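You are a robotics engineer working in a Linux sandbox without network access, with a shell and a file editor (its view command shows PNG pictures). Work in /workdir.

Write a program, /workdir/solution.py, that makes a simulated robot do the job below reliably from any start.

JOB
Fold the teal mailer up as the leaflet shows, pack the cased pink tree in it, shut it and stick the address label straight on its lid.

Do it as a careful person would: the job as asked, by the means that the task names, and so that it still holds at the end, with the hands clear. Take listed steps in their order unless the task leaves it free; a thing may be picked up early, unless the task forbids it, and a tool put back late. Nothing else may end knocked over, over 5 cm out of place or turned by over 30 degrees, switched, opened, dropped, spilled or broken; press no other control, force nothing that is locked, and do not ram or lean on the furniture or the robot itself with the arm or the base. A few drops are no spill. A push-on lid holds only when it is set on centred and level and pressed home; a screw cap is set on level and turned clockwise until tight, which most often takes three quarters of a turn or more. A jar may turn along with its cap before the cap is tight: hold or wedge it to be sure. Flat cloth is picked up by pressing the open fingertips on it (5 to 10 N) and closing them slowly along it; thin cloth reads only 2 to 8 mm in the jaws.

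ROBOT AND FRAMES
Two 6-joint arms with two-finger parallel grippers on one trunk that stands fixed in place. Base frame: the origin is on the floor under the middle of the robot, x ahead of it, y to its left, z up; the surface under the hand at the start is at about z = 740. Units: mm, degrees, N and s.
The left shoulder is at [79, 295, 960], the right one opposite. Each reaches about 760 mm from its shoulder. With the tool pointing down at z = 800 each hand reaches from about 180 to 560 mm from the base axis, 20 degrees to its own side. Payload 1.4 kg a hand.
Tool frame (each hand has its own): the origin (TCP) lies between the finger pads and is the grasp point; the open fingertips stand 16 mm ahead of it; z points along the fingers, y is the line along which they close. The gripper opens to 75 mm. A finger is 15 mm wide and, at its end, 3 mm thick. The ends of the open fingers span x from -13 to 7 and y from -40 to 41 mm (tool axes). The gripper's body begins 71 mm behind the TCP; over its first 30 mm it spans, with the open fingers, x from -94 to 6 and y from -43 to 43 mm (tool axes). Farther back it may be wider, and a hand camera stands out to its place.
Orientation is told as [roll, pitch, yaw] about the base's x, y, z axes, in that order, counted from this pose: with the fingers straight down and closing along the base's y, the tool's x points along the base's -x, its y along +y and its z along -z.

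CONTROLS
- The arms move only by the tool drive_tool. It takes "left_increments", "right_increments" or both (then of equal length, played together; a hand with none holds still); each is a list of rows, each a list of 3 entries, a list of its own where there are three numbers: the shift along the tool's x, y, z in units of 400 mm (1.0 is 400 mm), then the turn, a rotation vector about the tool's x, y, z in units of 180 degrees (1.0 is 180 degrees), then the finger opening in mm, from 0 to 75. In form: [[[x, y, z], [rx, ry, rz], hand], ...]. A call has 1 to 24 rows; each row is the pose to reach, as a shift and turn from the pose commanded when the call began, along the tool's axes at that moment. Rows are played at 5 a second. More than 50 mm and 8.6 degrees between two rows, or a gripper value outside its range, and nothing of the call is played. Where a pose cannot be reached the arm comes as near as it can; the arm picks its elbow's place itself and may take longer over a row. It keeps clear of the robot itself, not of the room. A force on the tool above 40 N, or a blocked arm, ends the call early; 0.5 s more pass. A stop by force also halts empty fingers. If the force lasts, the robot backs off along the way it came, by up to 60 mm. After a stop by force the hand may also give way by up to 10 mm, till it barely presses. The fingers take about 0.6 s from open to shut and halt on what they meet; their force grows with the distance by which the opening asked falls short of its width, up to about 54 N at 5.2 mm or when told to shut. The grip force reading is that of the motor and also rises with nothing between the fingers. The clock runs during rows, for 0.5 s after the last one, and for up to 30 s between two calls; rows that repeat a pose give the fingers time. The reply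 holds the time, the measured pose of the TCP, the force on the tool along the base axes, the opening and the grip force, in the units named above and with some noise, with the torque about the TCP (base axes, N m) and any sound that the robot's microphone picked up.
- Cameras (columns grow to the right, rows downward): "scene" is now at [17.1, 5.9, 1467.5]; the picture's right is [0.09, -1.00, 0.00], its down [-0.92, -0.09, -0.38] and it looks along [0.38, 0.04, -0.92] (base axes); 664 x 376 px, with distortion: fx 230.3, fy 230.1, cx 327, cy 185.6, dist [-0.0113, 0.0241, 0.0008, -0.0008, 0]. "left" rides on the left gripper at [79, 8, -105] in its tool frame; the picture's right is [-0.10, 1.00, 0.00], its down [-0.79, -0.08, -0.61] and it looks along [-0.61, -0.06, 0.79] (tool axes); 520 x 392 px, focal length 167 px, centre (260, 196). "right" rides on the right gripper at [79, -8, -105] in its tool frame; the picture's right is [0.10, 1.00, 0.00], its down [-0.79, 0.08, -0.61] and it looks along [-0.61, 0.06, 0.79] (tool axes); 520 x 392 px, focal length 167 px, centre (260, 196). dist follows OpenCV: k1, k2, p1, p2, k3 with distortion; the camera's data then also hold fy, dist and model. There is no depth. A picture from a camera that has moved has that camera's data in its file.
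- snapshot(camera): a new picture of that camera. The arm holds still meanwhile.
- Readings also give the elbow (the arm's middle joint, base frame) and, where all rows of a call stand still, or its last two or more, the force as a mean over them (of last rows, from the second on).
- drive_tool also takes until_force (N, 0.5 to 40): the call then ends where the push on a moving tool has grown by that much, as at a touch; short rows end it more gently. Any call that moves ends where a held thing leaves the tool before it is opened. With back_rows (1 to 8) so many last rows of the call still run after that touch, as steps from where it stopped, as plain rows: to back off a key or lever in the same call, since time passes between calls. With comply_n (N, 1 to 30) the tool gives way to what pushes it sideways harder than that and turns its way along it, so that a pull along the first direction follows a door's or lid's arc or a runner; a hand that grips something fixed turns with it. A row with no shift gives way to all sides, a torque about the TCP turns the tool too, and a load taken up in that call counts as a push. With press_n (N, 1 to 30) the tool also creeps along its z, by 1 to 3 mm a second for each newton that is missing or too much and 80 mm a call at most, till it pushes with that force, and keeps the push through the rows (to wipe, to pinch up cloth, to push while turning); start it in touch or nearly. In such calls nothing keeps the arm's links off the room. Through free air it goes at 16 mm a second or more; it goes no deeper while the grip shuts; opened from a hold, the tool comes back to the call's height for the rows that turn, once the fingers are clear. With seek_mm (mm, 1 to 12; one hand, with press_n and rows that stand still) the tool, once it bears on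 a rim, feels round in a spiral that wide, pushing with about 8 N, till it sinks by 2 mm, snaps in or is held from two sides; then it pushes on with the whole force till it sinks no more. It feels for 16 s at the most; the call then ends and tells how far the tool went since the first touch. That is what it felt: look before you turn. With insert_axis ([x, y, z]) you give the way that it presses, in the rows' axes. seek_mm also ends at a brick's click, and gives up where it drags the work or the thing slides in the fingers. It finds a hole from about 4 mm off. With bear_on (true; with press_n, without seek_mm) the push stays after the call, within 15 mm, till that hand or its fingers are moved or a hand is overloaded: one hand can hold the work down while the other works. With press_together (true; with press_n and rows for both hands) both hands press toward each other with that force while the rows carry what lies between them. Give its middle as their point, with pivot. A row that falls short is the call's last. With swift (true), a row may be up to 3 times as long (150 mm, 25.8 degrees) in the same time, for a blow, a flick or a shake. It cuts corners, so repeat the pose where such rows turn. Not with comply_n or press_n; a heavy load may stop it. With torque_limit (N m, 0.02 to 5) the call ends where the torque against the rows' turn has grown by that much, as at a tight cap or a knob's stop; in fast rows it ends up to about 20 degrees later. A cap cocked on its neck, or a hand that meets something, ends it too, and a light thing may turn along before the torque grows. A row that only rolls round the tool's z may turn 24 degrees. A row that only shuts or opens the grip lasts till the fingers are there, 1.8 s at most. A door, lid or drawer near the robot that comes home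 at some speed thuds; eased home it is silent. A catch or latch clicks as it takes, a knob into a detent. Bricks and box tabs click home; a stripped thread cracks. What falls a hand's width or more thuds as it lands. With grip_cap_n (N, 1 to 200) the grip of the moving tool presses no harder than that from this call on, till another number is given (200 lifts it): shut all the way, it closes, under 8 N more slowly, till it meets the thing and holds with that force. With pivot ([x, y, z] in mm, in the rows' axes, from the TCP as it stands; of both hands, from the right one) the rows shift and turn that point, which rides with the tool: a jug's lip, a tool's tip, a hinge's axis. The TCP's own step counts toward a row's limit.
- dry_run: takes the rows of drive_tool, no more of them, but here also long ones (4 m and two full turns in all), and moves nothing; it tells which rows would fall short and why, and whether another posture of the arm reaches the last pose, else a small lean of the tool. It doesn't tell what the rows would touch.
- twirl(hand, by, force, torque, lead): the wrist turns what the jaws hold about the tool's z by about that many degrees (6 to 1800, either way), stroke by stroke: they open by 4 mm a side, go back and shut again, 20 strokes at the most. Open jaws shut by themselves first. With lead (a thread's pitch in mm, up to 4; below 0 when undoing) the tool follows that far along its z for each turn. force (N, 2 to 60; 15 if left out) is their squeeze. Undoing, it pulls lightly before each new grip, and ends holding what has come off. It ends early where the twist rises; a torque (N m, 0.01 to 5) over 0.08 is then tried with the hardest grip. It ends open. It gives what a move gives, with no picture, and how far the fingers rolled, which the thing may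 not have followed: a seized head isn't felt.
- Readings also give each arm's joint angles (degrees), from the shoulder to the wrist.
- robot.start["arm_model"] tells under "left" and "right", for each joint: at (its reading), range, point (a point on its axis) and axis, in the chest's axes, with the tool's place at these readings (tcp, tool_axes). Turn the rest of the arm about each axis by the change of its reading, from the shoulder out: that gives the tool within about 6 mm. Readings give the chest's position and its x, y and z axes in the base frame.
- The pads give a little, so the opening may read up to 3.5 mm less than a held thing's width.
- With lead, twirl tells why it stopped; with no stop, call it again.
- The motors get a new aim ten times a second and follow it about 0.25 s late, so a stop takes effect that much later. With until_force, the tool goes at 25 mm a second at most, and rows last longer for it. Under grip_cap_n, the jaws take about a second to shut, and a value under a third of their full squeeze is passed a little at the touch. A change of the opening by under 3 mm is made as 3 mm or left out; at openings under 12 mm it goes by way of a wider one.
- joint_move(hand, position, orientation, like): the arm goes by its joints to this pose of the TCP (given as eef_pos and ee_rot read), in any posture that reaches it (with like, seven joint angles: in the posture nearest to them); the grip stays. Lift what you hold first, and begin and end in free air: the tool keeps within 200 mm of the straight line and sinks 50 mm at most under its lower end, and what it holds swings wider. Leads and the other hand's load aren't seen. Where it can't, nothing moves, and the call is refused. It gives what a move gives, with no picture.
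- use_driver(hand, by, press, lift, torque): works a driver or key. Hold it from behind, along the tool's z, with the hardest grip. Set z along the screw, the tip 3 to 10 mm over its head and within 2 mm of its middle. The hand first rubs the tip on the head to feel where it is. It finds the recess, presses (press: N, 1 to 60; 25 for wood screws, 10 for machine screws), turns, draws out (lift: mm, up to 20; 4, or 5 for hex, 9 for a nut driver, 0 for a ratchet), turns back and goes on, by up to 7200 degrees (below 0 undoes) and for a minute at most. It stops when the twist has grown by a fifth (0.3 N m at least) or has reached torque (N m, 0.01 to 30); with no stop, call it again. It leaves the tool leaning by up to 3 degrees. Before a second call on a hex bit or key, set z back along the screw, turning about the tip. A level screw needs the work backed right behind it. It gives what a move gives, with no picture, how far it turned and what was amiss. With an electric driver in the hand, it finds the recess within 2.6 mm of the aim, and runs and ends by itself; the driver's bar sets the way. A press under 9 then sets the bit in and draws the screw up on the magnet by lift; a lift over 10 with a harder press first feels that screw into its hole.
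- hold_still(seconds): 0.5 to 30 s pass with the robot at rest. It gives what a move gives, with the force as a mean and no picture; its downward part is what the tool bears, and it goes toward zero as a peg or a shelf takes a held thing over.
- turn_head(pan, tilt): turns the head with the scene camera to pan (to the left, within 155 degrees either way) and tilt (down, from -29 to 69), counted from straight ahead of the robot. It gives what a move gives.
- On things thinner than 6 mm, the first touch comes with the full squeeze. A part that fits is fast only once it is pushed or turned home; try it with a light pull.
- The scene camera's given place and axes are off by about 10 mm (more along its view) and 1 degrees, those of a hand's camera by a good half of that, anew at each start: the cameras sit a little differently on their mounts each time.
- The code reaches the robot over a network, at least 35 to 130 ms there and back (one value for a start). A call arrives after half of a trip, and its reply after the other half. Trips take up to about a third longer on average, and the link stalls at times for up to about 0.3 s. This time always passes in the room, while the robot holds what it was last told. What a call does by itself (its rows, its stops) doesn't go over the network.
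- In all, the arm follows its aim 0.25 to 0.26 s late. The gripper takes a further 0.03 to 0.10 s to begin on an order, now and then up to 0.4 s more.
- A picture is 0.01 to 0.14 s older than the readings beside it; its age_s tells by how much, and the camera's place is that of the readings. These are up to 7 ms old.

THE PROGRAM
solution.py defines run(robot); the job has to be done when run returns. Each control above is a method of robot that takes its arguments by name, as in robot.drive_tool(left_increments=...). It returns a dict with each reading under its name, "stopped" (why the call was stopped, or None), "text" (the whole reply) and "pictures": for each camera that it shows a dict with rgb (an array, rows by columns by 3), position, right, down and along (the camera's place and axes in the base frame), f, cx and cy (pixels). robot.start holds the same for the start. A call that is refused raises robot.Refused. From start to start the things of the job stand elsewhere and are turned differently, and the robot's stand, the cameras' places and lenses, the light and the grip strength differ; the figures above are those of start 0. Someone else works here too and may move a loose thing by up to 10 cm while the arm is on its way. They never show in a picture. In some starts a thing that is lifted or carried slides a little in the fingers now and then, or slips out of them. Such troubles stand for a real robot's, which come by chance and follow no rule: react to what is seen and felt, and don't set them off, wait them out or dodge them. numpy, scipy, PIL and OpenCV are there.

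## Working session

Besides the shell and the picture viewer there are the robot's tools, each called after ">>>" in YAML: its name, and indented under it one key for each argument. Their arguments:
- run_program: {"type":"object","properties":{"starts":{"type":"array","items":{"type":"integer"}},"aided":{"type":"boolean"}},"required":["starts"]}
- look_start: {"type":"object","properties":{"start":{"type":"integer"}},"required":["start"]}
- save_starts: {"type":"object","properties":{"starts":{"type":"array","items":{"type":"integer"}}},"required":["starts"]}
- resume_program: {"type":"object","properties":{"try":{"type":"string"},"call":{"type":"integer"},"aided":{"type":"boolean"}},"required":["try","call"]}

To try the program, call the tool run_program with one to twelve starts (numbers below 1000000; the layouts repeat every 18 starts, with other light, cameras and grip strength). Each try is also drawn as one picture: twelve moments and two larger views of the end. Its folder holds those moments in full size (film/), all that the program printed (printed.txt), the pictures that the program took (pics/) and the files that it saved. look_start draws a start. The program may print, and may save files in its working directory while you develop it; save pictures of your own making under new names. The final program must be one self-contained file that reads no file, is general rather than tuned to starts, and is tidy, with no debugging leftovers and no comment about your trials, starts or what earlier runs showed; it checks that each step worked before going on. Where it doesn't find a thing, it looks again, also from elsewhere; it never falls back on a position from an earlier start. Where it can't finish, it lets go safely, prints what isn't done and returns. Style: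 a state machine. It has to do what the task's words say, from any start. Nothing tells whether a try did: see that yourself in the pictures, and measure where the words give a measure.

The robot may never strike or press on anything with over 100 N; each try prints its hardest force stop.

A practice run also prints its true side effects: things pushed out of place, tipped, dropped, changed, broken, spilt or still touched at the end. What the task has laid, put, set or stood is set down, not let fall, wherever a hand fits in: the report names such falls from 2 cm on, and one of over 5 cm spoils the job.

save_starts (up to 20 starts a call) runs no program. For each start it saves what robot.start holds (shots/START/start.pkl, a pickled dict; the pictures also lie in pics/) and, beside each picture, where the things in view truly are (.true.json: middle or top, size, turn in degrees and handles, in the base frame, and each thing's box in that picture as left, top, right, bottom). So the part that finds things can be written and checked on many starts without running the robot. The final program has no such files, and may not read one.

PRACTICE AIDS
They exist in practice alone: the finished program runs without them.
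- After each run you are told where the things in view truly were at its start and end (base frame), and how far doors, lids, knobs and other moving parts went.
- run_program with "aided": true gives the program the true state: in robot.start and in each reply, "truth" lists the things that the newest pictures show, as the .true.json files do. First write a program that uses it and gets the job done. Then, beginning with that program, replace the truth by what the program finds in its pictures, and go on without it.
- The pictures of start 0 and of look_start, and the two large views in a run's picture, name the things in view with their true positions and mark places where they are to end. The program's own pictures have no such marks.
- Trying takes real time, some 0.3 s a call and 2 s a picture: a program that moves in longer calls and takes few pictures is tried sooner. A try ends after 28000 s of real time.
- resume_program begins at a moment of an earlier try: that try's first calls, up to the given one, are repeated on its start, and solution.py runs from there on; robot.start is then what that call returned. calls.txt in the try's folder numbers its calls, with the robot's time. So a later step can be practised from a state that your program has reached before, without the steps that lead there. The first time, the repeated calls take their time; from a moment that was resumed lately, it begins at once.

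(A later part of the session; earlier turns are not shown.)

```bash
cd /workdir; cat src/h_hands.py
```

```text
from g_paths import *

# ---------------------------------------------------------------------------
# Single actions of the hands
# ---------------------------------------------------------------------------

NOBODY = (np.array([[0, 0, 1e4]]), np.zeros(1))
LEVEL = np.array([1, 1, 0])
FOLLOWED = 0.8   # share of a dragging fingertip's way that the card follows


def bending(angles):
    """The share of a full bend's moment that a crease takes on its way from the first of these angles."""
    return (np.maximum(angles - angles[0], 0) / (140 - angles[0])) ** 0.7


class Hands(Body):
    def folds(self, side):
        """The crease angles, with that side named left."""
        return self.belief.folds[SAME_SIDE[side]]

    def park(self, hand):
        """Take a hand out of the way. There, in free air, it shows whether its command is still known."""
        pose = posed((320, 420 * SIDE[hand], 1000), -25 * SIDE[hand], -20)
        for _ in range(2):
            if norm((self.aim(hand) - pose)[:3, 3]) > 10:
                self.travel(hand, pose)
            if abs(self.arms[hand].goal - self.arms[hand].q).max() > 1.5:
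                self.arms[hand].adopt()

    def park_both(self):
        """One arm may be in the other's way."""
        with suppress(Trouble):
            self.park('left')
        self.park('right')
        self.park('left')

    def approach(self, plan, within=1.0):
        """Go to the first pose of a plan, and look from there to place the hand exactly."""
        self.travel(plan.hand, plan.poses[0], plan.path.gaps[0])
        if not self.look(plan.hand).good and not self.look('scene').good:
            raise Trouble('the mailer is not as it should be')
        self.arms[plan.hand].contact = plan.contact
        plan.refresh()
        self.settle(plan.hand, plan.poses[0], within)

    def follow(self, plan, first, last, gap=None, **options):
        gap = plan.path.gaps[first:last] if gap is None else gap
        return self.go(plan.hand, plan.poses[first:last], gap, **options)

    def bear(self, hand, newtons):
        self.go(hand, self.aim(hand), force=pressing(newtons), rest=1)

    def withdraw(self, hand, distance=30):
        self.go(hand, self.aim(hand) @ shift(0, 0, -distance))

    def hold(self, plan):
        """Hold the mailer, by a grip on its card or with the fingertips."""
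        if np.ptp(plan.path.gaps):
            self.take_card(plan)
            self.follow(plan, 2, 3, gap=0, pace=8, turn=3)
            if 'front' in plan.path.touching:
                self.belief.expect_fold('front', 90, 2)
        else:
            self.approach(plan, 4)
            self.follow(plan, 1, 2, pace=8)
        self.bear(plan.hand, plan.path.press)
        plan.place = self.tool(plan.hand)

    def leave(self, plan):
        """End a hold."""
        if np.ptp(plan.path.gaps):
            self.release(plan)
            if 'front' in plan.path.touching and not self.belief.locked[INDEX['front']]:
                self.belief.expect_fold('front', 85, 3)
        else:
            self.let_go(plan.hand)

    def back_off(self, hand):
        """Whatever a hand was doing at the card, take its push off, open it and draw it back."""
        arm = self.arms[hand]
        if self.clearance(hand, arm.q, arm.opening)[:2].min() < 15:
            with suppress(Trouble):
                self.go(hand, self.tool(hand), sliding=True)
                self.grip(hand, arm.opening + 24 * (arm.opening > 1), rest=2, grip_cap_n=200)
                self.go(hand, self.aim(hand) @ shift(0, 0, -45), sliding=True, pace=10)

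    def lag(self, hand, direction):
        """How far the tool trails its aim along a direction, and the push that would make up for it."""
        arm = self.arms[hand]
        lag = (apply(self.aim(hand), arm.contact) - apply(self.tool(hand), arm.contact)) @ direction
        lever = levers(hand, arm.q, apply(arm.measured, arm.contact)) @ direction
        return lag, lag / (1e3 * lever ** 2 @ (1 / STIFFNESS + np.radians(FLEX)))

    def braced(self, hand, poses, gap, force, holder, **options):
        """Move a tool. The hand on a holder's plan, if there is one, pushes back; where the mailer gives way
        all the same, the tool goes after it."""
        if not holder:
            return self.go(hand, poses, gap, force, sliding=True, **options)
        stroke, other = Stroke(self.drift(holder) @ poses, gap, force), holder.hand
        brace = Stroke(len(stroke.poses) * [self.aim(other)],
                       force=pressing(holder.path.press) - holder.path.lever * LEVEL * force)
        self.move({other: brace, hand: stroke}, sliding=True, **options)

    def drift(self, holder):
        """How the mailer has given way under the hand that holds it."""
        return shift(holder.path.lever * LEVEL * (apply(self.tool(holder.hand), PAD) - apply(holder.place, PAD)))

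    def strive(self, hand, poses, gaps, pushes, limit=8.0, ways=None, holder=None, bias=0):
        """Follow poses against about these forces along the way; push more or less as the tool trails or leads.
        Returns how far it trails at the end."""
        arm, extra = self.arms[hand], 0.0
        if ways is None:
            ways = unit(np.diff(apply(np.concatenate([[self.aim(hand)], poses]), arm.contact), axis=0))
        steps = list(zip(poses, np.broadcast_to(gaps, len(poses)), np.broadcast_to(pushes, len(poses)), ways))
        for i, (pose, gap, push, way) in enumerate(steps):
            for _ in range(4):
                force = np.clip(push + extra, -1, limit)
                self.braced(hand, pose, gap, force * way + bias, holder, pace=10, turn=4, rest=1)
                lag, missing = self.lag(hand, way)
                extra = np.clip(extra + 0.8 * missing, -1 - push, limit - push)
                if lag < (4.5 if i < len(steps) - 1 else 1.2) or force == limit:
                    break
        return lag

    def drag(self, plans, boxes):
        """Slide the mailer through these poses under a fingertip of each hand. The tips slip a little,
        so each part of the way begins with a look."""
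        for plan in plans:
            self.hold(plan)
        for i, box in enumerate([*boxes, boxes[-1], boxes[-1]]):
            start, strokes = self.belief.box, {}
            miss = spot(inv(start) @ box)
            tips = np.array([apply(self.tool(plan.hand), TIP) for plan in plans])
            for plan, way in zip(plans, (carry(box @ inv(start), tips) - tips) / FOLLOWED):
                pose = shift(way) @ nudge(vec(0, 0, 0, 0, 0, miss[2]), apply(self.aim(plan.hand), TIP))
                force = plan.path.press * (0.5 * way / max(norm(way), 8) - (0, 0, 1))
                strokes[plan.hand] = Stroke([self.aim(plan.hand), pose @ self.aim(plan.hand)], force=force)
            if (i >= len(boxes) and norm(miss * (1, 1, 2.5)) < 7
                    or not all(self.can_take(hand, s.poses[1], s.forces[1]) for hand, s in strokes.items())):
                break
            try:
                self.move(strokes, pace=10, turn=3, rest=1)
            finally:
                moved = tips + FOLLOWED * (np.array([apply(self.tool(plan.hand), TIP) for plan in plans]) - tips)
                turn = wrap(atand(*(moved[1] - moved[0])[1::-1]) - atand(*(tips[1] - tips[0])[1::-1]))
                self.belief.expect_box(shift(moved.mean(0)) @ spin(0, 0, turn) @ shift(-tips.mean(0)) @ start, 4, 2.5)
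            if not self.look('scene').good and not self.look(*SIDE).good:
                break
        for plan in plans:
            self.let_go(plan.hand)
        self.belief.expect_box(None, 2, 1)

    def let_go(self, hand, height=15):
        """Take the push off a fingertip where it is, and lift it."""
        here = self.tool(hand)
        self.go(hand, [here, shift(0, 0, height) @ here], rest=1)

    def take_card(self, plan):
        """Shut the fingers on the card at a plan's second pose."""
        self.approach(plan, 2)
        self.follow(plan, 1, 2, pace=10, rest=1)
        self.grip(plan.hand, 12, rest=0, grip_cap_n=45)
        self.grip(plan.hand, 0, rest=4)
        if not 1 < self.arms[plan.hand].opening < 9:
            raise Trouble('the fingers have missed the card')

    def release(self, plan):
        """Let go of the card, and draw the hand off it the way it came."""
        hand = plan.hand
        self.go(hand, self.tool(hand))
        self.grip(hand, plan.path.gaps[0], rest=2, grip_cap_n=200)
        self.go(hand, self.aim(hand) @ inv(plan.local[1]) @ plan.local[0])

    def steer(self, plan, boxes):
        """Slide the mailer through these poses by its front wall."""
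        self.take_card(plan)
        hold = inv(self.belief.box) @ plan.poses[2]
        self.go(plan.hand, boxes @ hold, pace=15, turn=4, rest=1)
        self.settle(plan.hand)
        self.belief.expect_box(boxes[-1], 4, 3)
        self.release(plan)

    def pinch(self, plan):
        """Crease a flat panel, so that its edge stands off the table. The jaws close with a small, steady force."""
        hand, arm, path = plan.hand, self.arms[plan.hand], plan.path
        shove = (self.belief.box @ MIRROR[plan.side])[:3, :3] @ path.shove
        across = np.sign(shove @ plan.poses[3, :3, 1]) * plan.poses[:, :3, 1]
        forces = pressing(path.press) + norm(shove) * across
        self.approach(plan, 9)
        self.settle(hand, plan.poses[1])
        self.follow(plan, 2, 3)
        self.bear(hand, path.press)
        self.grip(hand, path.gaps[-1], rest=4, grip_cap_n=7)
        self.braced(hand, plan.poses[3], None, forces[3], plan.holder)
        self.grip(hand, path.gaps[-1], rest=3, grip_cap_n=7 + 0.6 * norm(shove))
        for i in range(4, len(forces)):
            self.braced(hand, plan.poses[i], path.gaps[-1], forces[i], plan.holder, turn=2.5)
            if i < 7 and arm.opening < path.gaps[-1] + 1.5 and norm(shove) > 4:
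                break
        else:
            self.wait(3)
        self.braced(hand, self.tool(hand), None, (0, 0, 0), plan.holder)
        self.grip(hand, 75, rest=1, grip_cap_n=200)
        self.go(hand, [shift(0, 0, 10) @ self.tool(hand), plan.poses[0]])

    def roll(self, plan, stiffness=0):
        """Take a panel between the fingers, bend it over, bring it back to its rest and let go.
        The stiffness is the force that a full bend takes at the plan's point of contact."""
        hand, angles = plan.hand, plan.path.folds[:, plan.path.crease]
        top = angles.argmax() + 1
        self.take_card(plan)
        if stiffness:
            self.strive(hand, plan.poses[2:top], 0, stiffness * bending(angles[2:top]))
        else:
            self.follow(plan, 2, top, gap=0, force=pressing(plan.path.press), pace=15, turn=4)
        self.wait(10)
        self.follow(plan, top, -1, gap=0, pace=15, turn=4)
        self.grip(hand, plan.path.gaps[-1], grip_cap_n=200)
        self.follow(plan, -1, None)

    def poke(self, plan, stiffness, weight=0):
        """Push a panel round with a fingertip, lean on it with a weight if one is given, and ease it back."""
        holder, angles = plan.holder, plan.path.folds[:, plan.path.crease]
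        ways = self.tangents(plan, PANELS[plan.path.crease].name)
        self.approach(plan, 2)
        self.strive(plan.hand, plan.poses[1:], 0, stiffness * bending(angles[1:]), 2 * stiffness, ways[1:], holder)
        for share in (0.4, 1):
            if weight and self.lag(plan.hand, pressing(1))[0] > -8:
                self.follow(plan, -1, None, force=share * weight * unit(ways[-1] + pressing(1.3)), rest=2)
        self.wait(3)
        self.braced(plan.hand, plan.poses[angles > rest_angle(angles[-1]) - 15][::-1], 0, (0, 0, 0), holder, pace=10)
        self.withdraw(plan.hand, 35)

    def tangents(self, plan, crease):
        """For each stage, the way in which the end of a wall moves as it rises."""
        i = INDEX[crease]
        normals = np.array([folded(folds)[i, :3, 2] for folds in plan.path.folds])
        return normals @ (self.belief.box @ MIRROR[plan.side])[:3, :3].T

    def roll_top(self, plan):
        hand, ways = plan.hand, self.tangents(plan, 'left outer')
        self.approach(plan, 9)
        self.settle(hand, plan.poses[1])
        self.look(hand)
        self.follow(plan, 2, 5, pace=8, rest=1)
        self.follow(plan, 5, 6, gap=0, rest=3, grip_cap_n=200)
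        if not 1 < self.arms[hand].opening < 9:
            raise Trouble('the fingers have missed the side')
        self.follow(plan, 6, 10, gap=0, force=pressing(plan.path.press), pace=10, turn=4)
        self.wait(10)
        self.follow(plan, 10, 12, gap=0, pace=10, turn=4)
        self.strive(hand, plan.poses[12:15], 0, 1.5, 4, ways[12:15])
        self.follow(plan, 15, 16, gap=0, pace=10, turn=4)
        self.grip(hand, plan.path.gaps[-1])
        self.follow(plan, -1, None)

    def close_side(self, plan):
        """Tells if the tabs have clicked home."""
        hand, gaps, ways = plan.hand, plan.path.gaps, self.tangents(plan, 'left outer')
        inward, down, extra, clicks = ways[6], pressing(1), 0.0, self.clicks

        def reach(stage, gap, force, rest=2):
            self.braced(hand, plan.poses[stage], gap, force, plan.holder, pace=8, turn=4, rest=rest)

        self.approach(plan)
        self.follow(plan, 1, 3, pace=10, grip_cap_n=25)
        self.strive(hand, plan.poses[3:7], 75, 1.8, 4, ways[3:7], plan.holder)
        for i in (7, 8):
            reach(i, gaps[i], 1.2 * inward)
        for i, push in zip(range(9, 13), (1, 2, 2.5, 2.5)):
            for attempt in range(4):
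                gap = gaps[i - 1] if attempt == 0 and i > 9 else gaps[i]
                reach(i, gap, 0.8 * inward + (push + extra) * down)
                lag, missing = self.lag(hand, down)
                extra = np.clip(extra + 0.8 * missing, -push, 8)
                if lag < 3 and gap == gaps[i]:
                    break
            if lag > 14:
                raise Trouble('the side is jammed')
        for squeeze in (14, 10, 18):
            reach(13, 22, 2 * down)
            self.grip(hand, 0, rest=6, grip_cap_n=20)
            reach(14, 0, 0 * down, 4)
            if self.clicks == clicks and self.arms[hand].opening < 13:
                self.grip(hand, 0, rest=4, grip_cap_n=squeeze)
                reach(15, 0, 16 * down)
                reach(16, 0, 19 * down, 3)
            if self.clicks > clicks:
                break
            self.go(hand, self.tool(hand), 22, sliding=True)
        self.go(hand, self.tool(hand), sliding=True)
        gap = 24 if self.clicks > clicks else 66
        self.grip(hand, 24, rest=2, grip_cap_n=200)
        self.braced(hand, [plan.poses[15], plan.poses[17], shift(0, 0, gap) @ plan.poses[17]], (24, gap, gap),
                    (0, 0, 0), plan.holder, pace=10)
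        return self.clicks > clicks

    def press_home(self, plan):
        """Press ever harder on a side whose tabs stand in their slots; tells if they have clicked."""
        clicks = self.clicks
        self.approach(plan)
        self.follow(plan, 1, 2, pace=8, rest=1)
        for share in (0.3, 0.6, 0.8, 1):
            if self.clicks == clicks:
                self.bear(plan.hand, share * plan.path.press)
        self.let_go(plan.hand)
        return self.clicks > clicks

    def close_lid(self, plan):
        hand, gaps, ways = plan.hand, plan.path.gaps, self.tangents(plan, 'lid')
        inward = np.cross(ways, self.belief.box[:3, 1])
        self.approach(plan, 9)
        self.settle(hand, plan.poses[1])
        self.strive(hand, plan.poses[2:5], gaps[2:5], (2, 3.5, 4.5), 9, inward[2:5])
        for i, push in zip(range(5, 10), (3.5, 2.8, 2, 1.2, 0.8)):
            self.strive(hand, plan.poses[i:i + 1], gaps[i], 1.3, 5, ways[i:i + 1], bias=push * inward[i])
        for i in (10, 11):
            self.follow(plan, i, i + 1, force=2.5 * ways[i], sliding=True, pace=5, turn=4, rest=1)
        for share in (0.4, 1):
            self.follow(plan, 12, 13, force=pressing(share * plan.path.press), pace=5, rest=2)
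        self.wait(10)
        self.follow(plan, 12, 13, rest=1)
        self.follow(plan, 13, None, pace=5)
```

```bash
cd /workdir; cat src/j_mover.py src/i_case.py src/k_label.py
```

```text
from itertools import chain
from h_hands import *

# ---------------------------------------------------------------------------
# Bringing the mailer to where the hands can work on it
# ---------------------------------------------------------------------------

SPACING = np.array([20.0, 20.0, 10.0])
LATTICE = (np.arange(240, 521, SPACING[0]), np.arange(-160, 321, SPACING[1]), np.arange(-180, 180, SPACING[2]))
SPOTS = grid(*LATTICE)
BOXES = on_table(*SPOTS.T)
EFFORT = np.array([1, 1, 2.5])   # mm of a fingertip's way for a mm or a degree of the mailer's
DRAG_POINTS = np.array([(0, 115, CARD), (0, -115, CARD), (-25, 0, CARD), (175, 50, CARD), (175, -50, CARD)])


def difference(spots, start):
    d = spots - start
    return vec(d[..., 0], d[..., 1], wrap(d[..., 2]))


def lattice_links():
    """Pairs of neighbouring spots."""
    index = np.arange(len(SPOTS)).reshape([len(axis) for axis in LATTICE])
    pairs = np.vstack([np.c_[index.ravel(), np.roll(index, step, (0, 1, 2)).ravel()]
                       for step in grid(*3 * [(-1, 0, 1)]).astype(int) if step.any()])
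    return pairs[(abs(difference(SPOTS[pairs[:, 0]], SPOTS[pairs[:, 1]])) <= SPACING).all(1)]


LINKS = lattice_links()


class Option:
    """One way to share a job out: a path for one hand, and paths on which the other could hold the mailer."""

    def __init__(self, hand, side, path, folds, holds=()):
        self.hand, self.side, self.path = hand, side, path
        mirror = SAME_SIDE[OTHER[hand]]
        passing = path.folds[1::2, SAME_SIDE[side]][:, mirror]
        self.holds = [hold for make in holds if (hold := make(folds[mirror], passing))]

    def leeway(self, body, boxes):
        room, other = self.path.leeway(body, self.hand, self.side, boxes), OTHER[self.hand]
        held = np.full(len(boxes), 0.0 if self.holds else 12.0)
        for hold in self.holds:
            short = held < np.minimum(room, 5)
            held[short] = np.maximum(held[short], hold.leeway(body, other, other, boxes[short]))
        return np.minimum(room, held)


class Mover(Hands):
    def overview(self):
        """A picture of the scene with both hands out of the way, and its camera's pose."""
        self.park_both()
        view = self.snapshot('scene')
        return view, self.camera('scene', view)

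    def review(self, guesses=()):
        """Look at the mailer, and search the table if it is not where it should be."""
        view, camera = self.overview()
        views = {'scene': view, **{hand: self.snapshot(hand) for hand in SIDE}}
        if not self.look(guesses=guesses, views=views).good:
            found = find_mailer(view, camera, self.belief.folds, self.both_arms(), spot(self.belief.box), 60)
            self.belief.expect_box(found, 8, 4)
            if not self.look(guesses=guesses, views=views).good:
                raise Trouble('the mailer is not to be made out')

    def free_round(self, boxes, folds):
        """How far the mailer at these poses is from other things, or from tipping off the table."""
        points = apply(folded(folds)[RIM_PANEL[::5]], RIM[::5])
        support = carry(boxes, grid((-25, 25), (-60, 60), [0]))[..., 0].min(-1) - self.room.edge
        things = [self.room.obstacles(carry(part, points)).min(-1) for part in np.array_split(boxes, 1 + len(boxes) // 2000)]
        return np.minimum(np.concatenate(things), support)

    def routes(self):
        """Room round the mailer at each spot, the cost of getting there, and the spot before."""
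        free = self.free_round(BOXES, self.belief.folds)
        toll = 1 + 4 * np.exp(-np.maximum(free, -12) / 8) + 1e3 * (free < -8)
        near = norm(difference(SPOTS, spot(self.belief.box)) * EFFORT)
        first = np.flatnonzero(near < near.min() + 20)
        lengths = np.r_[norm(difference(*SPOTS[LINKS.T]) * EFFORT), near[first] + 1]
        sources, targets = np.r_[LINKS[:, 0], 0 * first + len(SPOTS)], np.r_[LINKS[:, 1], first]
        graph = csr_array((lengths * toll[targets], (sources, targets)), 2 * (len(SPOTS) + 1,))
        cost, before = csgraph.dijkstra(graph, indices=len(SPOTS), return_predecessors=True)
        return free, cost[:-1], before

    def route(self, goal, before):
        """Poses from the present one to a spot, smoothed and evenly spaced."""
        steps = [goal]
        while before[steps[0]] < len(SPOTS):
            steps.insert(0, before[steps[0]])
        spots = np.vstack([spot(self.belief.box), SPOTS[steps]])
        spots[:, 2] = np.unwrap(spots[:, 2], period=360)
        spots[1:-1] = (spots[:-2] + 2 * spots[1:-1] + spots[2:]) / 4
        way = np.r_[0, np.cumsum(norm(np.diff(spots, axis=0) * EFFORT))]
        marks = np.linspace(0, way[-1], int(way[-1] / 35) + 2)
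        return on_table(*[np.interp(marks, way, column) for column in spots.T])

    def drag_plans(self, boxes):
        """Plans for a fingertip of each hand on the flat card, well apart, or None."""
        folds, stages = self.belief.folds, np.array([blend(boxes[0], box, 1 / FOLLOWED) for box in (boxes[0], *boxes)])
        tips = carry(boxes, DRAG_POINTS)
        flat = (abs(DRAG_POINTS[:, 0]) < 59) | (self.belief.fold('back') < 4)
        usable = np.flatnonzero(flat & (tips[..., 0].min(0) > self.room.edge + 15))
        awkward = abs(tips[..., 0] - 400).max(0)
        pairs = [(a, b) for a in usable for b in usable if (tips[:, a, 1] - tips[:, b, 1]).min() > 50]
        pairs.sort(key=lambda p: awkward[list(p)].sum() - 1.5 * norm(DRAG_POINTS[p[0]] - DRAG_POINTS[p[1]]))
        for pair in pairs[:4]:
            plans, others = [], NOBODY
            for hand, point in zip(SIDE, DRAG_POINTS[list(pair)]):
                path = hold_path(folds, [point], ('bottom', 'lid', 'left outer', 'right outer'), 7, 42, len(boxes))
                plans.append(Plan(self, hand, 'left', path, stages, others))
                if plans[-1].slack < 0:
                    break
                others = plans[-1].balls()
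            else:
                return plans

    def steer_plan(self, boxes):
        plans = [Plan(self, hand, hand, handle_path(self.folds(hand), len(boxes)), np.concatenate([boxes[:1], boxes]),
                      self.balls(OTHER[hand])) for hand in SIDE]
        return min((plan for plan in plans if plan.slack >= 0), key=lambda plan: plan.cost, default=None)

    def advance(self, boxes):
        """Move the mailer along as much of a route as the hands can follow in one go; tells if that was all of it."""
        upright = self.belief.fold('front') > 60
        for count in range(min(len(boxes), 12 if upright else 5), 1, -1):
            plans = (self.steer_plan if upright else self.drag_plans)(boxes[:count])
            if plans:
                (self.steer if upright else self.drag)(plans, boxes[1:count])
                return count == len(boxes)
        raise Trouble('no hand can move the mailer')

    def bring(self, goal):
        """Move the mailer to a spot of the lattice, or as near as a few goes bring it."""
        for _ in range(9):
            arrived = self.advance(self.route(goal, self.routes()[2]))
            self.review()
            if arrived and norm(difference(SPOTS[goal], spot(self.belief.box)) * EFFORT) < 18:
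                return

    def cast(self, options, box, tolerance):
        """A plan for the working hand, with one for its holder where the option asks for it, or None."""
        plans = [(Plan(self, option.hand, option.side, option.path, box,
                       NOBODY if option.holds else self.balls(OTHER[option.hand])), option) for option in options]
        for plan, option in sorted(plans, key=lambda pair: pair[0].cost):
            if plan.slack < tolerance:
                continue
            if not option.holds:
                return plan
            hand, worker = OTHER[plan.hand], tuple(np.concatenate(part) for part in zip(*plan.balls()))
            for path in option.holds:
                plan.holder = Plan(self, hand, hand, path, box, (len(path.gaps) - 1) * [NOBODY] + [worker])
                if plan.holder.slack >= tolerance:
                    return plan

    def best_spot(self, options, later):
        """A spot that suits these options, and as many of the jobs that follow as can share it."""
        free, cost, _ = self.routes()
        spots = np.flatnonzero((free > 8) & (cost < 5e3) & (abs(SPOTS[:, 2]) <= 60))
        rooms = [np.full(len(SPOTS), 99.0)]
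        for job in chain([options], later):
            room = np.full(len(SPOTS), -99.0)
            room[spots] = np.max([option.leeway(self, BOXES[spots]) for option in job], 0)
            spots = spots[room[spots] > 1]
            if not len(spots):
                break
            rooms.append(np.minimum(rooms[-1], room))
        merit = np.sum([np.where(room > 1, 6 + np.minimum(room, 12) / len(rooms), 0) for room in rooms[1:]], 0) - cost / 60
        merit[(rooms[1:] or [0 * cost])[0] <= 1] = -np.inf
        for tolerance in (0, -2):
            left = merit.copy()
            for _ in range(min(100, np.isfinite(merit).sum())):
                goal = left.argmax()
                if self.cast(options, BOXES[goal], tolerance):
                    return goal
                left -= 4 * np.exp(-(norm(difference(SPOTS, SPOTS[goal]) * EFFORT) / 45) ** 2)
                left[goal] = -np.inf
        raise Trouble('there is no place where the hands can do it')

    def arrange(self, options, later=()):
        """A plan for a job; the mailer is first moved if it does not lie well for any of the options."""
        for tolerance in (-0.5, -2, -2.5):
            plan = self.cast(options(), self.belief.box, tolerance)
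            if plan:
                return plan
            self.bring(self.best_spot(options(), later))
        raise Trouble('the mailer does not come to lie where the hands can do it')
from j_mover import *

# ---------------------------------------------------------------------------
# Fetching things, and moving the tree's case
# ---------------------------------------------------------------------------

CASE_BALLS = np.c_[grid((-35, -12, 12, 35), (-10, 10), (18, 24)), np.full(16, 18)]
WORK_CENTRE = np.array([380, 50])


class CaseHandler(Mover):
    def see(self, name, camera):
        view = self.snapshot(camera)
        return FINDERS[name](view, self.camera(camera, view))

    def seek(self, name):
        """Find a thing with the scene camera, or else from above with the hands; tells if it was found."""
        pose = FINDERS[name](*self.overview())
        for hand, s in SIDE.items():
            for x, y in ((520, 300), (480, 120), (380, 400)):
                if pose is None:
                    with suppress(Trouble):
                        self.travel(hand, posed((x, s * y, 930), pitch=-25), 75)
                        pose = self.see(name, hand)
            self.park(hand)
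        setattr(self.room, name, pose)
        return pose is not None

    def errand(self, name, make):
        """The best plan to fetch a thing along the path that `make` gives for its pose, or None."""
        box = self.belief.box
        with self.room.without(name) as pose:
            path = make(self.belief.folds, inv(box) @ pose)
            return self.cast([Option(hand, 'left', path, self.belief.folds) for hand in SIDE], box, -2)

    def deliveries(self, name, make, count, folds):
        """Options for the end of an errand, by those ways on which its first `count` stages can be done."""
        box, options = self.belief.box, []
        with self.room.without(name) as pose:
            path = make(folds, inv(box) @ pose)
            for hand in SIDE:
                taking, leaving = path.part(slice(count)), path.part(slice(count, None))
                leaving.slack[:, Plan(self, hand, 'left', taking, box, NOBODY).slacks < -1] = -99
                options.append(Option(hand, 'left', leaving, folds))
        return options

    def case_plan(self, target):
        return self.errand('tree', lambda folds, origin: case_path(folds, origin, inv(self.belief.box) @ target))

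    def remoteness(self, places):
        """How far the case at these poses is from where the work is done."""
        return norm(carry(places, outline(54, 30, 20, 5))[..., :2] - WORK_CENTRE).min(-1)

    def lay_bys(self):
        """Free places for the case, those farthest from the work first."""
        places = on_table(*grid(np.arange(self.room.edge + 45, 680, 15), np.arange(100, 520, 15), np.arange(0, 180, 15)).T)
        rim = carry(places, np.vstack([outline(54, 30, 20, 5), outline(22, 48, 20, 3)]))
        card = card_distance(self.belief.box @ folded(self.belief.folds), rim).min(0)
        with self.room.without('tree'):
            free = np.minimum(self.room.obstacles(rim), card - 10).min(1)
        order = np.argsort(-np.minimum(self.remoteness(places), 380) - np.minimum(free, 40))
        order = order[(free[order] > 12) & (rim[order, :, 0].min(1) > self.room.edge + 12)]
        holds = places[order, None] @ posed((0, 0, 25), *choices((0, 180), (-30, 0, 30)), at=PAD)
        return places[order[joint_margin(self.belief.joints('left', holds)).max(1) > 8]]

    def move_case(self, target):
        """Pick the case up where it is seen to lie, and set it down at a pose."""
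        for _ in range(4):
            plan, believed = self.case_plan(target), self.room.tree
            if plan is None:
                raise Trouble('no hand can move the case')
            hand, arm = plan.hand, self.arms[plan.hand]
            self.park(OTHER[hand])
            self.travel(hand, plan.poses[0], 75)
            self.settle(hand, within=3)
            view = self.snapshot(hand)
            near = spot(believed) + grid(*2 * [np.arange(-100, 101, 5)], np.arange(-30, 31, 6))
            seen = TREE_NEARBY.find(Tints(view), self.camera(hand, view), near, (5, 5, 6))
            if seen is not None and norm(spot(inv(believed) @ seen)) < 20:
                self.room.tree = seen
                break
            self.shunned.append(plan.local[1])
            if not self.seek('tree'):
                raise Trouble('the case is gone')
        else:
            raise Trouble('the case is not where it was')
        grasp, put = self.room.tree @ inv(believed) @ plan.poses[1], plan.poses[2]
        self.go(hand, [grasp @ shift(0, 0, -45), grasp], pace=12, rest=1)
        self.grip(hand, 0, rest=6, grip_cap_n=18)
        if not 35 < arm.opening < 66:
            raise Trouble('the fingers have missed the case')
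        self.room.tree, arm.held = None, np.c_[carry(inv(put) @ target, CASE_BALLS[:, :3]), CASE_BALLS[:, 3]]
        try:
            self.go(hand, shift(0, 0, 20) @ grasp, pace=10)
            self.set_down(hand, put)
        except Trouble:
            if arm.opening > 35:
                self.set_down(hand, grasp)
            raise
        finally:
            arm.held = arm.held[:0]
        self.room.tree = target

    def set_down(self, hand, pose):
        self.travel(hand, shift(0, 0, 20) @ pose)
        self.settle(hand, shift(0, 0, 8) @ pose)
        self.go(hand, pose, force=pressing(2), pace=5, rest=1)
        self.go(hand, self.tool(hand))
        self.grip(hand, 63, rest=3, grip_cap_n=200)
        self.go(hand, shift(0, 0, 75) @ pose)
from i_case import *

# ---------------------------------------------------------------------------
# The address label
# ---------------------------------------------------------------------------

STUCK = shift(2, -15, WALL)   # the label on the lid, where the leaflet draws it
NIP = -27.0                   # the fingertips hold the label up to here, from its middle
FREE = LABEL[0] / 2 - NIP
DROOP = 5


def label_path(folds, feeder):
    """The fingers nip the end that overhangs the feeder, one above and one below. On the lid the free end
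    touches first; the hand swings down round it, and then draws its lower finger out."""
    flip, pitch, slant, slope = choices((1, -1), (-30, -15, 0, 15, 30), (25, 33, 41, 50, 58), (28, 36, 45))

    def nip(x, z, tilt, above=0):
        return posed(vec(x, 0, z), 90 * flip, pitch, -flip * (90 - tilt)) @ shift(0, flip * above, 0)

    def swing(angle, height=0):
        return STUCK @ nip(NIP + FREE * (1 - cosd(angle)), FREE * sind(angle) + height, slope)

    origin, steep = feeder @ shift(0, 0, LABEL_HEIGHT), slope + DROOP
    return Path([(origin @ nip(NIP - back, z, slant), gap, folds) for back, z, gap in ((40, 6, 26), (0, 0, 26), (25, 75, 0))]
                + [(pose, 0, folds) for pose in (swing(steep, 45), swing(steep, 5), swing(steep),
                                                 swing(steep * 2 / 3), swing(steep / 3), swing(4))]
                + [(STUCK @ nip(NIP - back, z, slope, 6), 12, folds) for back, z in ((0, 5), (28, 4), (45, 25))],
                ('lid', 'front', 'tuck'), bias=slant / 15 + slope / 15 + abs(pitch) / 30)


def dab_path(folds):
    """Two fingertips press the label down, bit by bit from its far end."""
    yaw, pitch = choices((0, 180), np.arange(-45, 46, 9))
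    return Path([(STUCK @ posed((x, 0, z), yaw, pitch), 28, folds) for x in np.linspace(35, -35, 6) for z in (12, 0)],
                ['lid'], bias=abs(pitch) / 15, press=7)


class Labeller(CaseHandler):
    def see_label(self):
        """Look at the feeder from above; gives the pose of the label on it, or None."""
        hand = HAND[np.sign(self.room.feeder[1, 3])]
        views = self.room.feeder @ posed((-10, 0, 135), *choices(range(-90, 91, 15), (-20, 0, 20)))
        self.travel(hand, views[joint_margin(self.belief.joints(hand, views)).argmax()], 75)
        view = self.snapshot(hand)
        near = spot(self.room.feeder) + grid(*2 * [np.arange(-40, 41, 8)], np.arange(-20, 21, 10))
        tints, camera = Tints(view), self.camera(hand, view)
        found = FEEDER.find(tints, camera, near)
        return None if found is None else LABEL_ON_FEEDER.find(tints, camera, spot(found)[None], (4, 4, 4))

    def take_label(self, plan):
        hand = plan.hand
        self.travel(hand, plan.poses[0], plan.path.gaps[0])
        self.settle(hand)
        self.follow(plan, 1, 2, pace=6, rest=1)
        self.grip(hand, 0, rest=4, grip_cap_n=20)
        self.follow(plan, 2, 3, sliding=True, pace=5)

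    def lay_label(self, plan):
        hand, other = plan.hand, OTHER[plan.hand]
        self.travel(hand, plan.poses[3])
        self.look(hand)
        self.settle(hand, plan.poses[4])
        self.follow(plan, 5, 9, pace=4, rest=1)
        path = hold_path(self.belief.folds, apply(STUCK, grid((10, 22), [0], [0])), ['lid'], press=6)
        pin = Plan(self, other, 'left', path, self.belief.box, tuple(np.concatenate(part) for part in zip(*plan.balls()[8:])))
        if pin.slack > -2:
            self.hold(pin)
        self.follow(plan, 9, 10, sliding=True, rest=2, grip_cap_n=200)
        for i in (10, 11):
            self.follow(plan, i, i + 1, sliding=True, pace=4, rest=1)
        if pin.slack > -2:
            self.leave(pin)

    def dab(self, plan):
        self.approach(plan)
        for up, down in zip(plan.poses[::2], plan.poses[1::2]):
            self.go(plan.hand, [up, down, down], force=np.outer((0, 0, 1), pressing(plan.path.press)), pace=8, rest=2)
            self.go(plan.hand, [down, up], pace=8)
        self.withdraw(plan.hand)
```

```bash
cd /workdir; cat src/l_job.py; cat dev/job.py
```

```text
from collections import Counter
from functools import partial
from k_label import *

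# ---------------------------------------------------------------------------
# The state machine
# ---------------------------------------------------------------------------

SHUT = {'lid': 90.5, 'back': 90.5, 'tuck': 89, 'left wing': 89, 'right wing': 89}


def on_side(side, angles):
    """Crease angles that are written for the left side, by their names on this one."""
    return {PANELS[SAME_SIDE[side][INDEX[name]]].name: angle for name, angle in angles.items()}


class State:
    """A state's work tells whether it has succeeded; then the next state follows. Otherwise the machine stays,
    or goes back to do the states named in `redo` once more, until the state's tries are used up."""

    def __init__(self, name, work, tries=3, redo=(), optional=False):
        self.name, self.work, self.tries, self.redo, self.optional = name, work, tries, redo, optional


class Fold(State):
    """A hand acts along a path until the first crease of those that it leaves bent has come far enough
    (with `watched`, the sum of so many). Firm creases stay as they are from then on."""

    def __init__(self, name, makers, act, leaves, enough, side=None, holds=(), any_hand=False, watched=1, firm=False,
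                 **more):
        super().__init__(name, self.fold, **more)
        self.makers, self.act, self.leaves, self.enough = makers, act, leaves, enough
        self.sides, self.holds, self.any_hand = [side] if side else list(SIDE), holds, any_hand
        self.watched, self.firm = watched, firm

    def outcome(self, side=None):
        return on_side(side or self.sides[0], self.leaves)

    def reached(self, folds):
        return sum(folds[INDEX[name]] for name in list(self.outcome())[:self.watched]) >= self.enough

    def options(self, folds):
        paths = [(side, make(folds[SAME_SIDE[side]])) for side in self.sides for make in self.makers]
        return [Option(hand, side, path, folds, self.holds) for side, path in paths if path
                for hand in (SIDE if self.any_hand else [side])]

    def fold(self, job):
        belief = job.belief
        if self.reached(belief.folds) and self.name not in job.redo:
            return True
        job.redo.discard(self.name)
        plan = job.arrange(lambda: self.options(belief.folds), job.outlook())
        hoped = self.outcome(plan.side)
        before = {name: belief.fold(name) for name in hoped}
        bends = plan.path.folds.max(0)[SAME_SIDE[plan.side]]
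        sprung = {name: max(before[name], rest_angle(bends[INDEX[name]])) for name in hoped}
        if not self.firm:
            crease = PANELS[SAME_SIDE[plan.side][plan.path.crease]].name
            hoped[crease] = min(hoped[crease], sprung[crease])
        job.doubts = [before, {name: (before[name] + hoped[name]) / 2 for name in hoped}, sprung, hoped]
        if plan.holder:
            job.hold(plan.holder)
        try:
            felt = self.act(job, plan)
        except Trouble:
            job.shunned.append(plan.local[1])
            raise
        for name, angle in (sprung if felt is False else hoped).items():
            belief.expect_fold(name, angle, 1 if felt else 6)
        belief.expect_box(job.drift(plan.holder) @ belief.box if plan.holder else None, 2, 1.2)
        guesses = [] if felt else job.doubts[:3] + job.doubts[3:] * (felt is False)
        job.look(plan.hand, guesses=guesses)
        if plan.holder:
            with suppress(Trouble):
                job.park(plan.hand)
            job.leave(plan.holder)
        if self.firm and felt is not False and self.reached(belief.folds):
            guesses = []
            for name, angle in hoped.items():
                belief.lock_fold(name, angle)
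        job.review(guesses)
        job.doubts = []
        return self.reached(belief.folds)


class Job(Labeller):
    def __init__(self, robot):
        super().__init__(robot)
        self.index, self.failures, self.doubts, self.redo = 0, Counter(), [], set()

    def run(self):
        while self.index < len(STATES):
            state = STATES[self.index]
            try:
                worked = state.work(self)
            except Trouble as trouble:
                print(f'{state.name}: {trouble}')
                worked = False
                self.recover()
            self.failures[state.name] += not worked
            spent = self.failures[state.name] >= state.tries
            if worked or spent and state.optional:
                self.index, self.shunned = self.index + 1, []
            elif spent:
                print('Not done:', '; '.join(state.name for state in STATES[self.index:]))
                return
            elif state.redo:
                self.index, self.redo = [state.name for state in STATES].index(state.redo[0]), set(state.redo)
        print('The mailer is folded, packed, shut and labelled.')

    def recover(self):
        """Let go, first with the hand that presses less, and see how things stand."""
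        for hand in sorted(SIDE, key=lambda hand: -self.arms[hand].force[2]):
            self.back_off(hand)
            with suppress(Trouble):
                self.park(hand)
        self.belief.expect_box(None, 6, 4)
        with suppress(Trouble):
            self.review(self.doubts)
        self.doubts = []

    def outlook(self):
        """The options of the next few folds, for the creases as they will then stand."""
        folds = self.belief.folds
        for i, state in enumerate(STATES[self.index:self.index + 6]):
            if isinstance(state, Fold) and not state.reached(folds):
                if i:
                    yield state.options(folds)
                folds = creased(folds, **state.outcome())

    def mount_cameras(self):
        """Find where the hands' cameras sit."""
        for hand, s in SIDE.items():
            arm, best = self.arms[hand], 0
            for y, pitch in ((250, -45), (150, -25), (330, -10)):
                if best < 0.8:
                    self.travel(hand, posed((420, s * y, 1020), pitch=pitch))
                    shots = []
                    for gap in (0, 40, 75):
                        self.grip(hand, gap)
                        shots.append((self.snapshot(hand), arm.opening))
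                    mount, share = fit_mount(arm.given_mount, shots)
                    if share > best:
                        arm.mount, best = mount, share
            self.park(hand)
            if best < 0.5:
                return False
        return True

    def survey(self):
        """Find the mailer, and look at it from many sides, which shows how the arms truly stand."""
        view, camera = self.overview()
        self.room = Room(view, camera)
        self.belief.expect_box(find_mailer(view, camera, self.belief.folds, self.both_arms()), 8, 4)
        if not self.look(views={'scene': view}).good:
            return False
        middle = apply(self.belief.box, (30, 0, 0))
        for hand, s in SIDE.items():
            for x, y, z, yaw, pitch, roll in ((20, 60, 150, -20, -10, 0), (-20, 60, 110, -80, -15, 20),
                                              (0, 30, 100, -80, -15, -25), (20, 40, 90, 30, -10, -20),
                                              (30, 0, 80, -20, -30, 25), (-40, 90, 90, -120, 0, 0)):
                poses = posed(middle + (x, s * y, z) + grid((0, 50, 100), (0, s * 70), (0, 40)), s * yaw, pitch, s * roll)
                q = self.belief.joints(hand, poses)
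                fine = (joint_margin(q) > 5) & (self.clearance(hand, q, 75).min(-1) > 15)
                if fine.any():
                    self.travel(hand, poses[fine.argmax()], 75)
                    self.look(hand)
            self.park(hand)
        self.review()
        self.room = Room(*self.overview())
        for name in FINDERS:
            if getattr(self.room, name) is None:
                self.seek(name)
        return self.room.tree is not None and self.room.feeder is not None

    def clear_table(self):
        """Set the case aside, if that makes room for the work."""
        if self.room.tree is None and not self.seek('tree'):
            return False
        places = self.lay_bys()
        for place in places[self.remoteness(places) > self.remoteness(self.room.tree) + 50][:200:5]:
            if self.case_plan(place):
                self.move_case(place)
                self.review()
                break
        return True

    def seat_side(self, side):
        """A side that has closed without a click is pressed home."""
        if not self.belief.locked[INDEX[f'{side} inner']]:
            plan = self.arrange(lambda: [Option(hand, side, side_press(self.folds(side)), self.belief.folds)
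                                         for hand in SIDE])
            if self.press_home(plan):
                for name, angle in on_side(side, CLOSED_SIDE).items():
                    self.belief.lock_fold(name, angle)
            self.belief.expect_box(None, 2, 1)
            self.review()
        return self.belief.locked[INDEX[f'{side} inner']]

    def packed(self):
        view, camera = self.overview()
        near = spot(self.belief.box @ PACKED) + grid(*2 * [np.arange(-24, 25, 8)], (-10, 0, 10, 170, 180, 190))
        return TREE_IN_MAILER.find(Tints(view), camera, near) is not None

    def pack(self):
        if not self.packed():
            if not self.seek('tree'):
                return False
            path = partial(case_path, target=PACKED)
            self.arrange(lambda: self.deliveries('tree', path, 2, self.belief.folds), self.outlook())
            self.move_case(self.belief.box @ PACKED)
            self.belief.expect_box(None, 2, 1)
            self.review()
        self.room.tree = None
        return self.packed()

    def line_up(self):
        """Once it is shut the mailer cannot be steered, so it has to lie well for the label too."""
        def jobs():
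            shut = creased(self.belief.folds, **SHUT)
            return STATES[self.index + 1].options(self.belief.folds), self.deliveries('feeder', label_path, 3, shut)

        def fine():
            return all(self.cast(options, self.belief.box, -0.5) for options in jobs())

        if not fine():
            first, second = jobs()
            self.bring(self.best_spot(first, [second]))
        return fine()

    def label_on_lid(self):
        view, camera = self.overview()
        near = spot(self.belief.box @ STUCK) + grid(*2 * [np.arange(-32, 33, 8)], np.arange(-20, 21, 10))
        return LABEL_ON_LID.find(Tints(view), camera, near) is not None

    def label(self):
        if not self.label_on_lid():
            seen = self.see_label()
            if seen is None:
                self.seek('feeder')
                return False
            self.room.feeder = seen
            plan = self.errand('feeder', label_path)
            if plan is None:
                raise Trouble('no hand can bring the label')
            self.take_label(plan)
            self.lay_label(plan)
        return self.label_on_lid()

    def smooth(self):
        folds = self.belief.folds
        plan = self.cast([Option(hand, 'left', dab_path(folds), folds) for hand in SIDE], self.belief.box, -2)
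        if plan is None:
            return False
        self.dab(plan)
        self.review()
        return self.label_on_lid()


def back_rolls(last):
    """A maker for rolls of the back wall up to an angle, while that is a gain."""
    return lambda folds: back_roll(folds, last) if rest_angle(last) > folds[INDEX['back']] + 12 else None


ANY_HOLD = [partial(fingertip_hold, gap=gap) for gap in (64, 44, 0)] + [front_hold]
FIRM_HOLD = [partial(fingertip_hold, gap=gap, press=20) for gap in (44, 0)]
CLOSED_SIDE = {'left inner': 100, 'left top': 80, 'left outer': 89.6, 'left front ear': 89.5, 'left back ear': 89.5,
               'front': 89, 'back': 85.5}
STATES = [
    State('find where the cameras sit', Job.mount_cameras, tries=2),
    State('survey the table', Job.survey),
    State('make room', Job.clear_table, optional=True),
    *[Fold(f'lift the {side} edge', [side_pinch], Job.pinch, {'left inner': 24}, 14, side, tries=5) for side in SIDE],
    Fold('crease the front wall', [front_pinch], Job.pinch, {'front': 40}, 31, holds=ANY_HOLD, tries=6),
    Fold('raise the front wall', [front_roll], Job.roll, {'front': 79}, 66, tries=4),
    Fold('crease the back wall', [back_pinch], Job.pinch, {'back': 12}, 8, holds=ANY_HOLD, tries=5),
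    Fold('raise the back wall', [back_rolls(last) for last in (138, 120, 100)], partial(Job.roll, stiffness=3.4),
         {'back': 74, 'lid': 3, 'left wing': 5}, 62, holds=ANY_HOLD, tries=5),
    Fold('set the back wall', [partial(back_poke, along=y) for y in (0, 35)],
         partial(Job.poke, stiffness=2.5, weight=15),
         {'back': 86, 'left back ear': -12, 'right back ear': -12}, 79, holds=FIRM_HOLD, optional=True),
    *[Fold(f'fold in the {side} {wall} ear', [partial(ear_poke, wall=wall)], partial(Job.poke, stiffness=1.7),
           {f'left {wall} ear': 79}, 66, side, ANY_HOLD, tries=4) for side in SIDE for wall in ('back', 'front')],
    Fold('straighten the back wall', [partial(back_poke, along=y, last=97) for y in (35, 70)],
         partial(Job.poke, stiffness=2.5),
         {'back': 86}, 84, holds=ANY_HOLD[::-1], tries=1, optional=True),
    *[state for side in SIDE for state in (
        Fold(f'crease the top of the {side} side', [top_roll], Job.roll_top,
             {'left top': 52, 'left inner': 20, 'left outer': 24}, 54, side, [front_hold], watched=2, tries=4),
        Fold(f'close the {side} side', [side_close], Job.close_side, CLOSED_SIDE, 92, side, [front_hold], firm=True,
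             tries=4),
        State(f'press the {side} side home', partial(Job.seat_side, side=side), redo=[f'close the {side} side'],
              optional=True))],
    State('pack the tree', Job.pack, tries=5),
    Fold('bend the tuck flap', [tuck_poke], partial(Job.poke, stiffness=3.5), {'tuck': 70}, 52, holds=[wing_hold],
         firm=True, tries=4),
    *[Fold(f'bend the {side} wing', [wing_poke], partial(Job.poke, stiffness=3), {'left wing': 87}, 76, side,
           [tuck_hold], firm=True, tries=5) for side in SIDE],
    State('line the mailer up', Job.line_up, optional=True),
    Fold('shut the lid', [lid_close], Job.close_lid, SHUT, 82, firm=True, tries=4,
         redo=['bend the left wing', 'bend the right wing']),
    State('lay the label on the lid', Job.label),
    State('press the label down', Job.smooth)]


def run(robot):
    Job(robot).run()
"logging wrapper round the whole job"
from h import *
import h, l_job, traceback
from l_job import *
VERB[0]=0
def ypr(M): return Rotation.from_matrix((M@DOWN)[...,:3,:3]).as_euler('ZXY',degrees=True)[...,[0,2,1]].round().astype(int).tolist()
def mock(b): return getattr(b.robot.r,'mock',0) is True
def wrapm(cls,name,post=None,pre=None):
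    f=getattr(cls,name)
    def g(s,*a,**k):
        t=time.time()
        if pre: pre(s,*a)
        r=f(s,*a,**k)
        if post: post(s,r,time.time()-t,*a)
        return r
    setattr(cls,name,g)
wrapm(Mover,'best_spot',lambda s,r,t,*a:print('  spot',SPOTS[r],f'{t:.0f}s'))
wrapm(Mover,'arrange',lambda s,p,t,*a:print('  use',p.hand[0]+p.side[0],f'{p.slack:.0f}',ypr(p.local[[1,-1]]),*(('hold',p.holder.path.touching[0],int(p.holder.path.gaps[0]),f'{p.holder.slack:.0f}') if p.holder else ()),'at',spot(s.belief.box).round(),f'{t:.0f}s'))
wrapm(Mover,'advance',lambda s,r,t,B:print('  advance',s.robot.n,len(B),r,spot(s.belief.box).round(),f'{t:.0f}s'))
wrapm(CaseHandler,'move_case',lambda s,r,t,P:print('  case to',spot(P).round(),s.robot.truth.get('cased pink tree',{}).get('centre')))
def wrench(b,h,point):
    "force and moment that the tool exerts at a point, from the joints' deflection"
    a=b.arms[h]; L=levers(h,a.q,apply(forward(h,a.q),point)); L2=[levers(h,a.q,apply(forward(h,a.q),point)+1000*e)-L for e in np.eye(3)]
    return np.linalg.solve(np.c_[L,np.stack([L2[1][:,2],L2[2][:,0],L2[0][:,1]],1)],a.load)
def fm(v,d=0): return ' '.join(f'{x:.{d}f}' for x in v)
def st(b,h):
    at=b.arms[h].contact; I=inv(b.belief.box); M=I@b.tool(h); A=I@b.aim(h); w=wrench(b,h,at); R=I[:3,:3]
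    return f"{b.robot.n} {h[0]} [{fm(apply(M,at),1)}] err [{fm(apply(M,at)-apply(A,at),1)}] rot [{fm(rotvec(M@inv(A)))}] F [{fm(R@w[:3])}] gap {b.arms[h].gap:.0f}>{b.arms[h].opening} {b.robot.last[h+'_grasp_force']:.0f}N"
def log(*a):
    with open('log.txt','a') as f: print(*a,file=f)
_play=Body.play; WATCH=[]; ECHO=[0]
def play(s,tracks,*a,**k):
    fr=sys._getframe(1); names=[]
    while fr and len(names)<2:
        if fr.f_code.co_name not in ('go','move','trace','grip','follow','braced','g','<lambda>'): names.append(fr.f_code.co_name)
        fr=fr.f_back
    try: return _play(s,tracks,*a,**k)
    finally:
        if not mock(s):
            for h in tracks:
                t=st(s,h)+' '+'<'.join(names); log(t)
                if ECHO[0] and names[0] not in('travel','settle'): print(t)
            if names[0] not in('travel','settle'):
                for c in WATCH: s.snapshot(c)
Body.play=play
def spy(b,hand,point,direction,dist=(90,130,170),avoid=None):
    "put a hand where its camera sees a point of the mailer from about a direction"
    P=apply(b.belief.box,point); D=unit(b.belief.box[:3,:3]@np.array(direction,float)); rng=np.random.default_rng(0); N=40000
    d=unit(D+.35*rng.normal(size=(N,3))); T=posed((0,0,0),rng.uniform(-180,180,N),rng.uniform(-75,75,N),rng.uniform(-75,75,N))
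    C=T@b.arms[hand].mount; r=rng.choice(dist,N); T=shift(P+d*r[:,None]-C[:,:3,3])@T; C=T@b.arms[hand].mount
    u=apply(inv(C),P); x,y=u[:,0]/u[:,2],u[:,1]/u[:,2]; q=b.belief.joints(hand,T)
    k=np.flatnonzero((u[:,2]>0)&(abs(x)<1.2)&(y>-.95)&(y<.6)&((y<-.3)|(abs(x)>.7))&(joint_margin(q)>4))
    cl=b.clearance(hand,q[k],75).min(-1)
    if avoid: cl=np.minimum(cl,(ball_distance(b.belief.balls(hand,q[k],75)[0],*avoid)-RADII).min(-1)-10)
    k=k[cl>12]; k=k[np.argmax(d[k]@D-r[k]/1000)]; print('spy',d[k]@D,r[k]); b.travel(hand,T[k],75)
def line(b):
    R=b.robot; T=R.truth; B=b.belief; out=[]
    tru={short(n):t['now'] for n,t in T.items() if 'now' in t and n in R.fresh}
    for p,a,l in zip(PANELS,B.folds,B.locked):
        n=short(p.name); t=tru.get(n); old=SEEN.get(n,(0,0))
        if abs(a-old[0])>3 or t is not None and abs(t-old[1])>3: out.append(f"{n} {'?' if t is None else round(t)}/{a:.0f}"); SEEN[n]=(a,old[1] if t is None else t)
    m=T.get('teal mailer') if 'teal mailer' in R.fresh else None
    return ' '.join(out)+(f" | box {m['centre'][0]:.0f} {m['centre'][1]:.0f} {wrap(m['yaw']+90):.0f}"+(f" TILT {m['tilt']}" if m['tilt']>1 else '') if m else ' |')+' est '+' '.join(f'{v:.0f}' for v in spot(B.box))
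SEEN={}; STOP=[None]
class Halt(BaseException): pass
def logged(state):
    w=state.work
    def g(b):
        if state.name==STOP[0]: save(b); raise Halt
        n,t=b.robot.n,time.time(); save(b); r='TROUBLE'
        try: r=w(b); return r
        finally:
            log('##',b.robot.n,state.name,r)
            if b.robot.n>n or r is not True: print(f'{n}-{b.robot.n} [{b.index}] {state.name}: {r} |',line(b),f'{time.time()-t:.0f}s',flush=True)
    state.work=g
for s in STATES: logged(s)
def save(b):
    if mock(b): return
    R=b.robot; b.robot=None; pickle.dump(b,open(f'ck{R.n}.pkl','wb')); b.robot=R
def go(b,stop=None):
    STOP[0]=stop
    try: b.run()
    except Halt: print('halt',b.robot.n)
def resume(robot,run,n,index=None,stop=None):
    b=ready(robot,run,n,index); go(b,stop); return b
def ready(robot,run,n,index=None):
    b=load(robot,run,n)
    if run<'096': B=b.belief; B.anchor=B.anchor@nudge(B.x[B.BOX]); B.x[B.BOX]=0
    if not isinstance(b,Job): b.__class__=Job; b.failures=Counter(); b.doubts=[]
    b.failures=Counter(); b.clicks=getattr(b,'clicks',0); b.shunned=[]; b.redo=set()
    if not hasattr(b.belief,'locked'): b.belief.locked=np.arange(len(PANELS))==0
    for s in SIDE: b.belief.locked[INDEX[s+' top']]=True
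    for a in b.arms.values(): a.held=getattr(a,'held',np.zeros((0,4)))
    if getattr(b,'room',None) is None:
        _,name,v,_,_=pickle.load(open(glob.glob(f'/workdir/runs/{run}/scene1.pkl')[0],'rb')); b.room=Room(v,b.camera(name,v))
    if index is not None: b.index=index if isinstance(index,int) else [s.name for s in STATES].index(index)
    if mock(b):
        b.see=lambda n,c:b.room.tree; b.seek=lambda n:True; b.see_label=lambda:b.room.feeder
        b.packed=lambda:b.room.tree is None or norm((inv(b.belief.box)@b.room.tree)[:2,3])<20
        b.label_on_lid=lambda c=iter([False]+9*[True]):b.park_both() or next(c)
        f=Hands.close_side; 
        for s in STATES:
            if getattr(s,'act',None) is f: s.act=lambda j,p:f(j,p) or True
    return b
def run(robot): go(Job(Logged(robot)))
```

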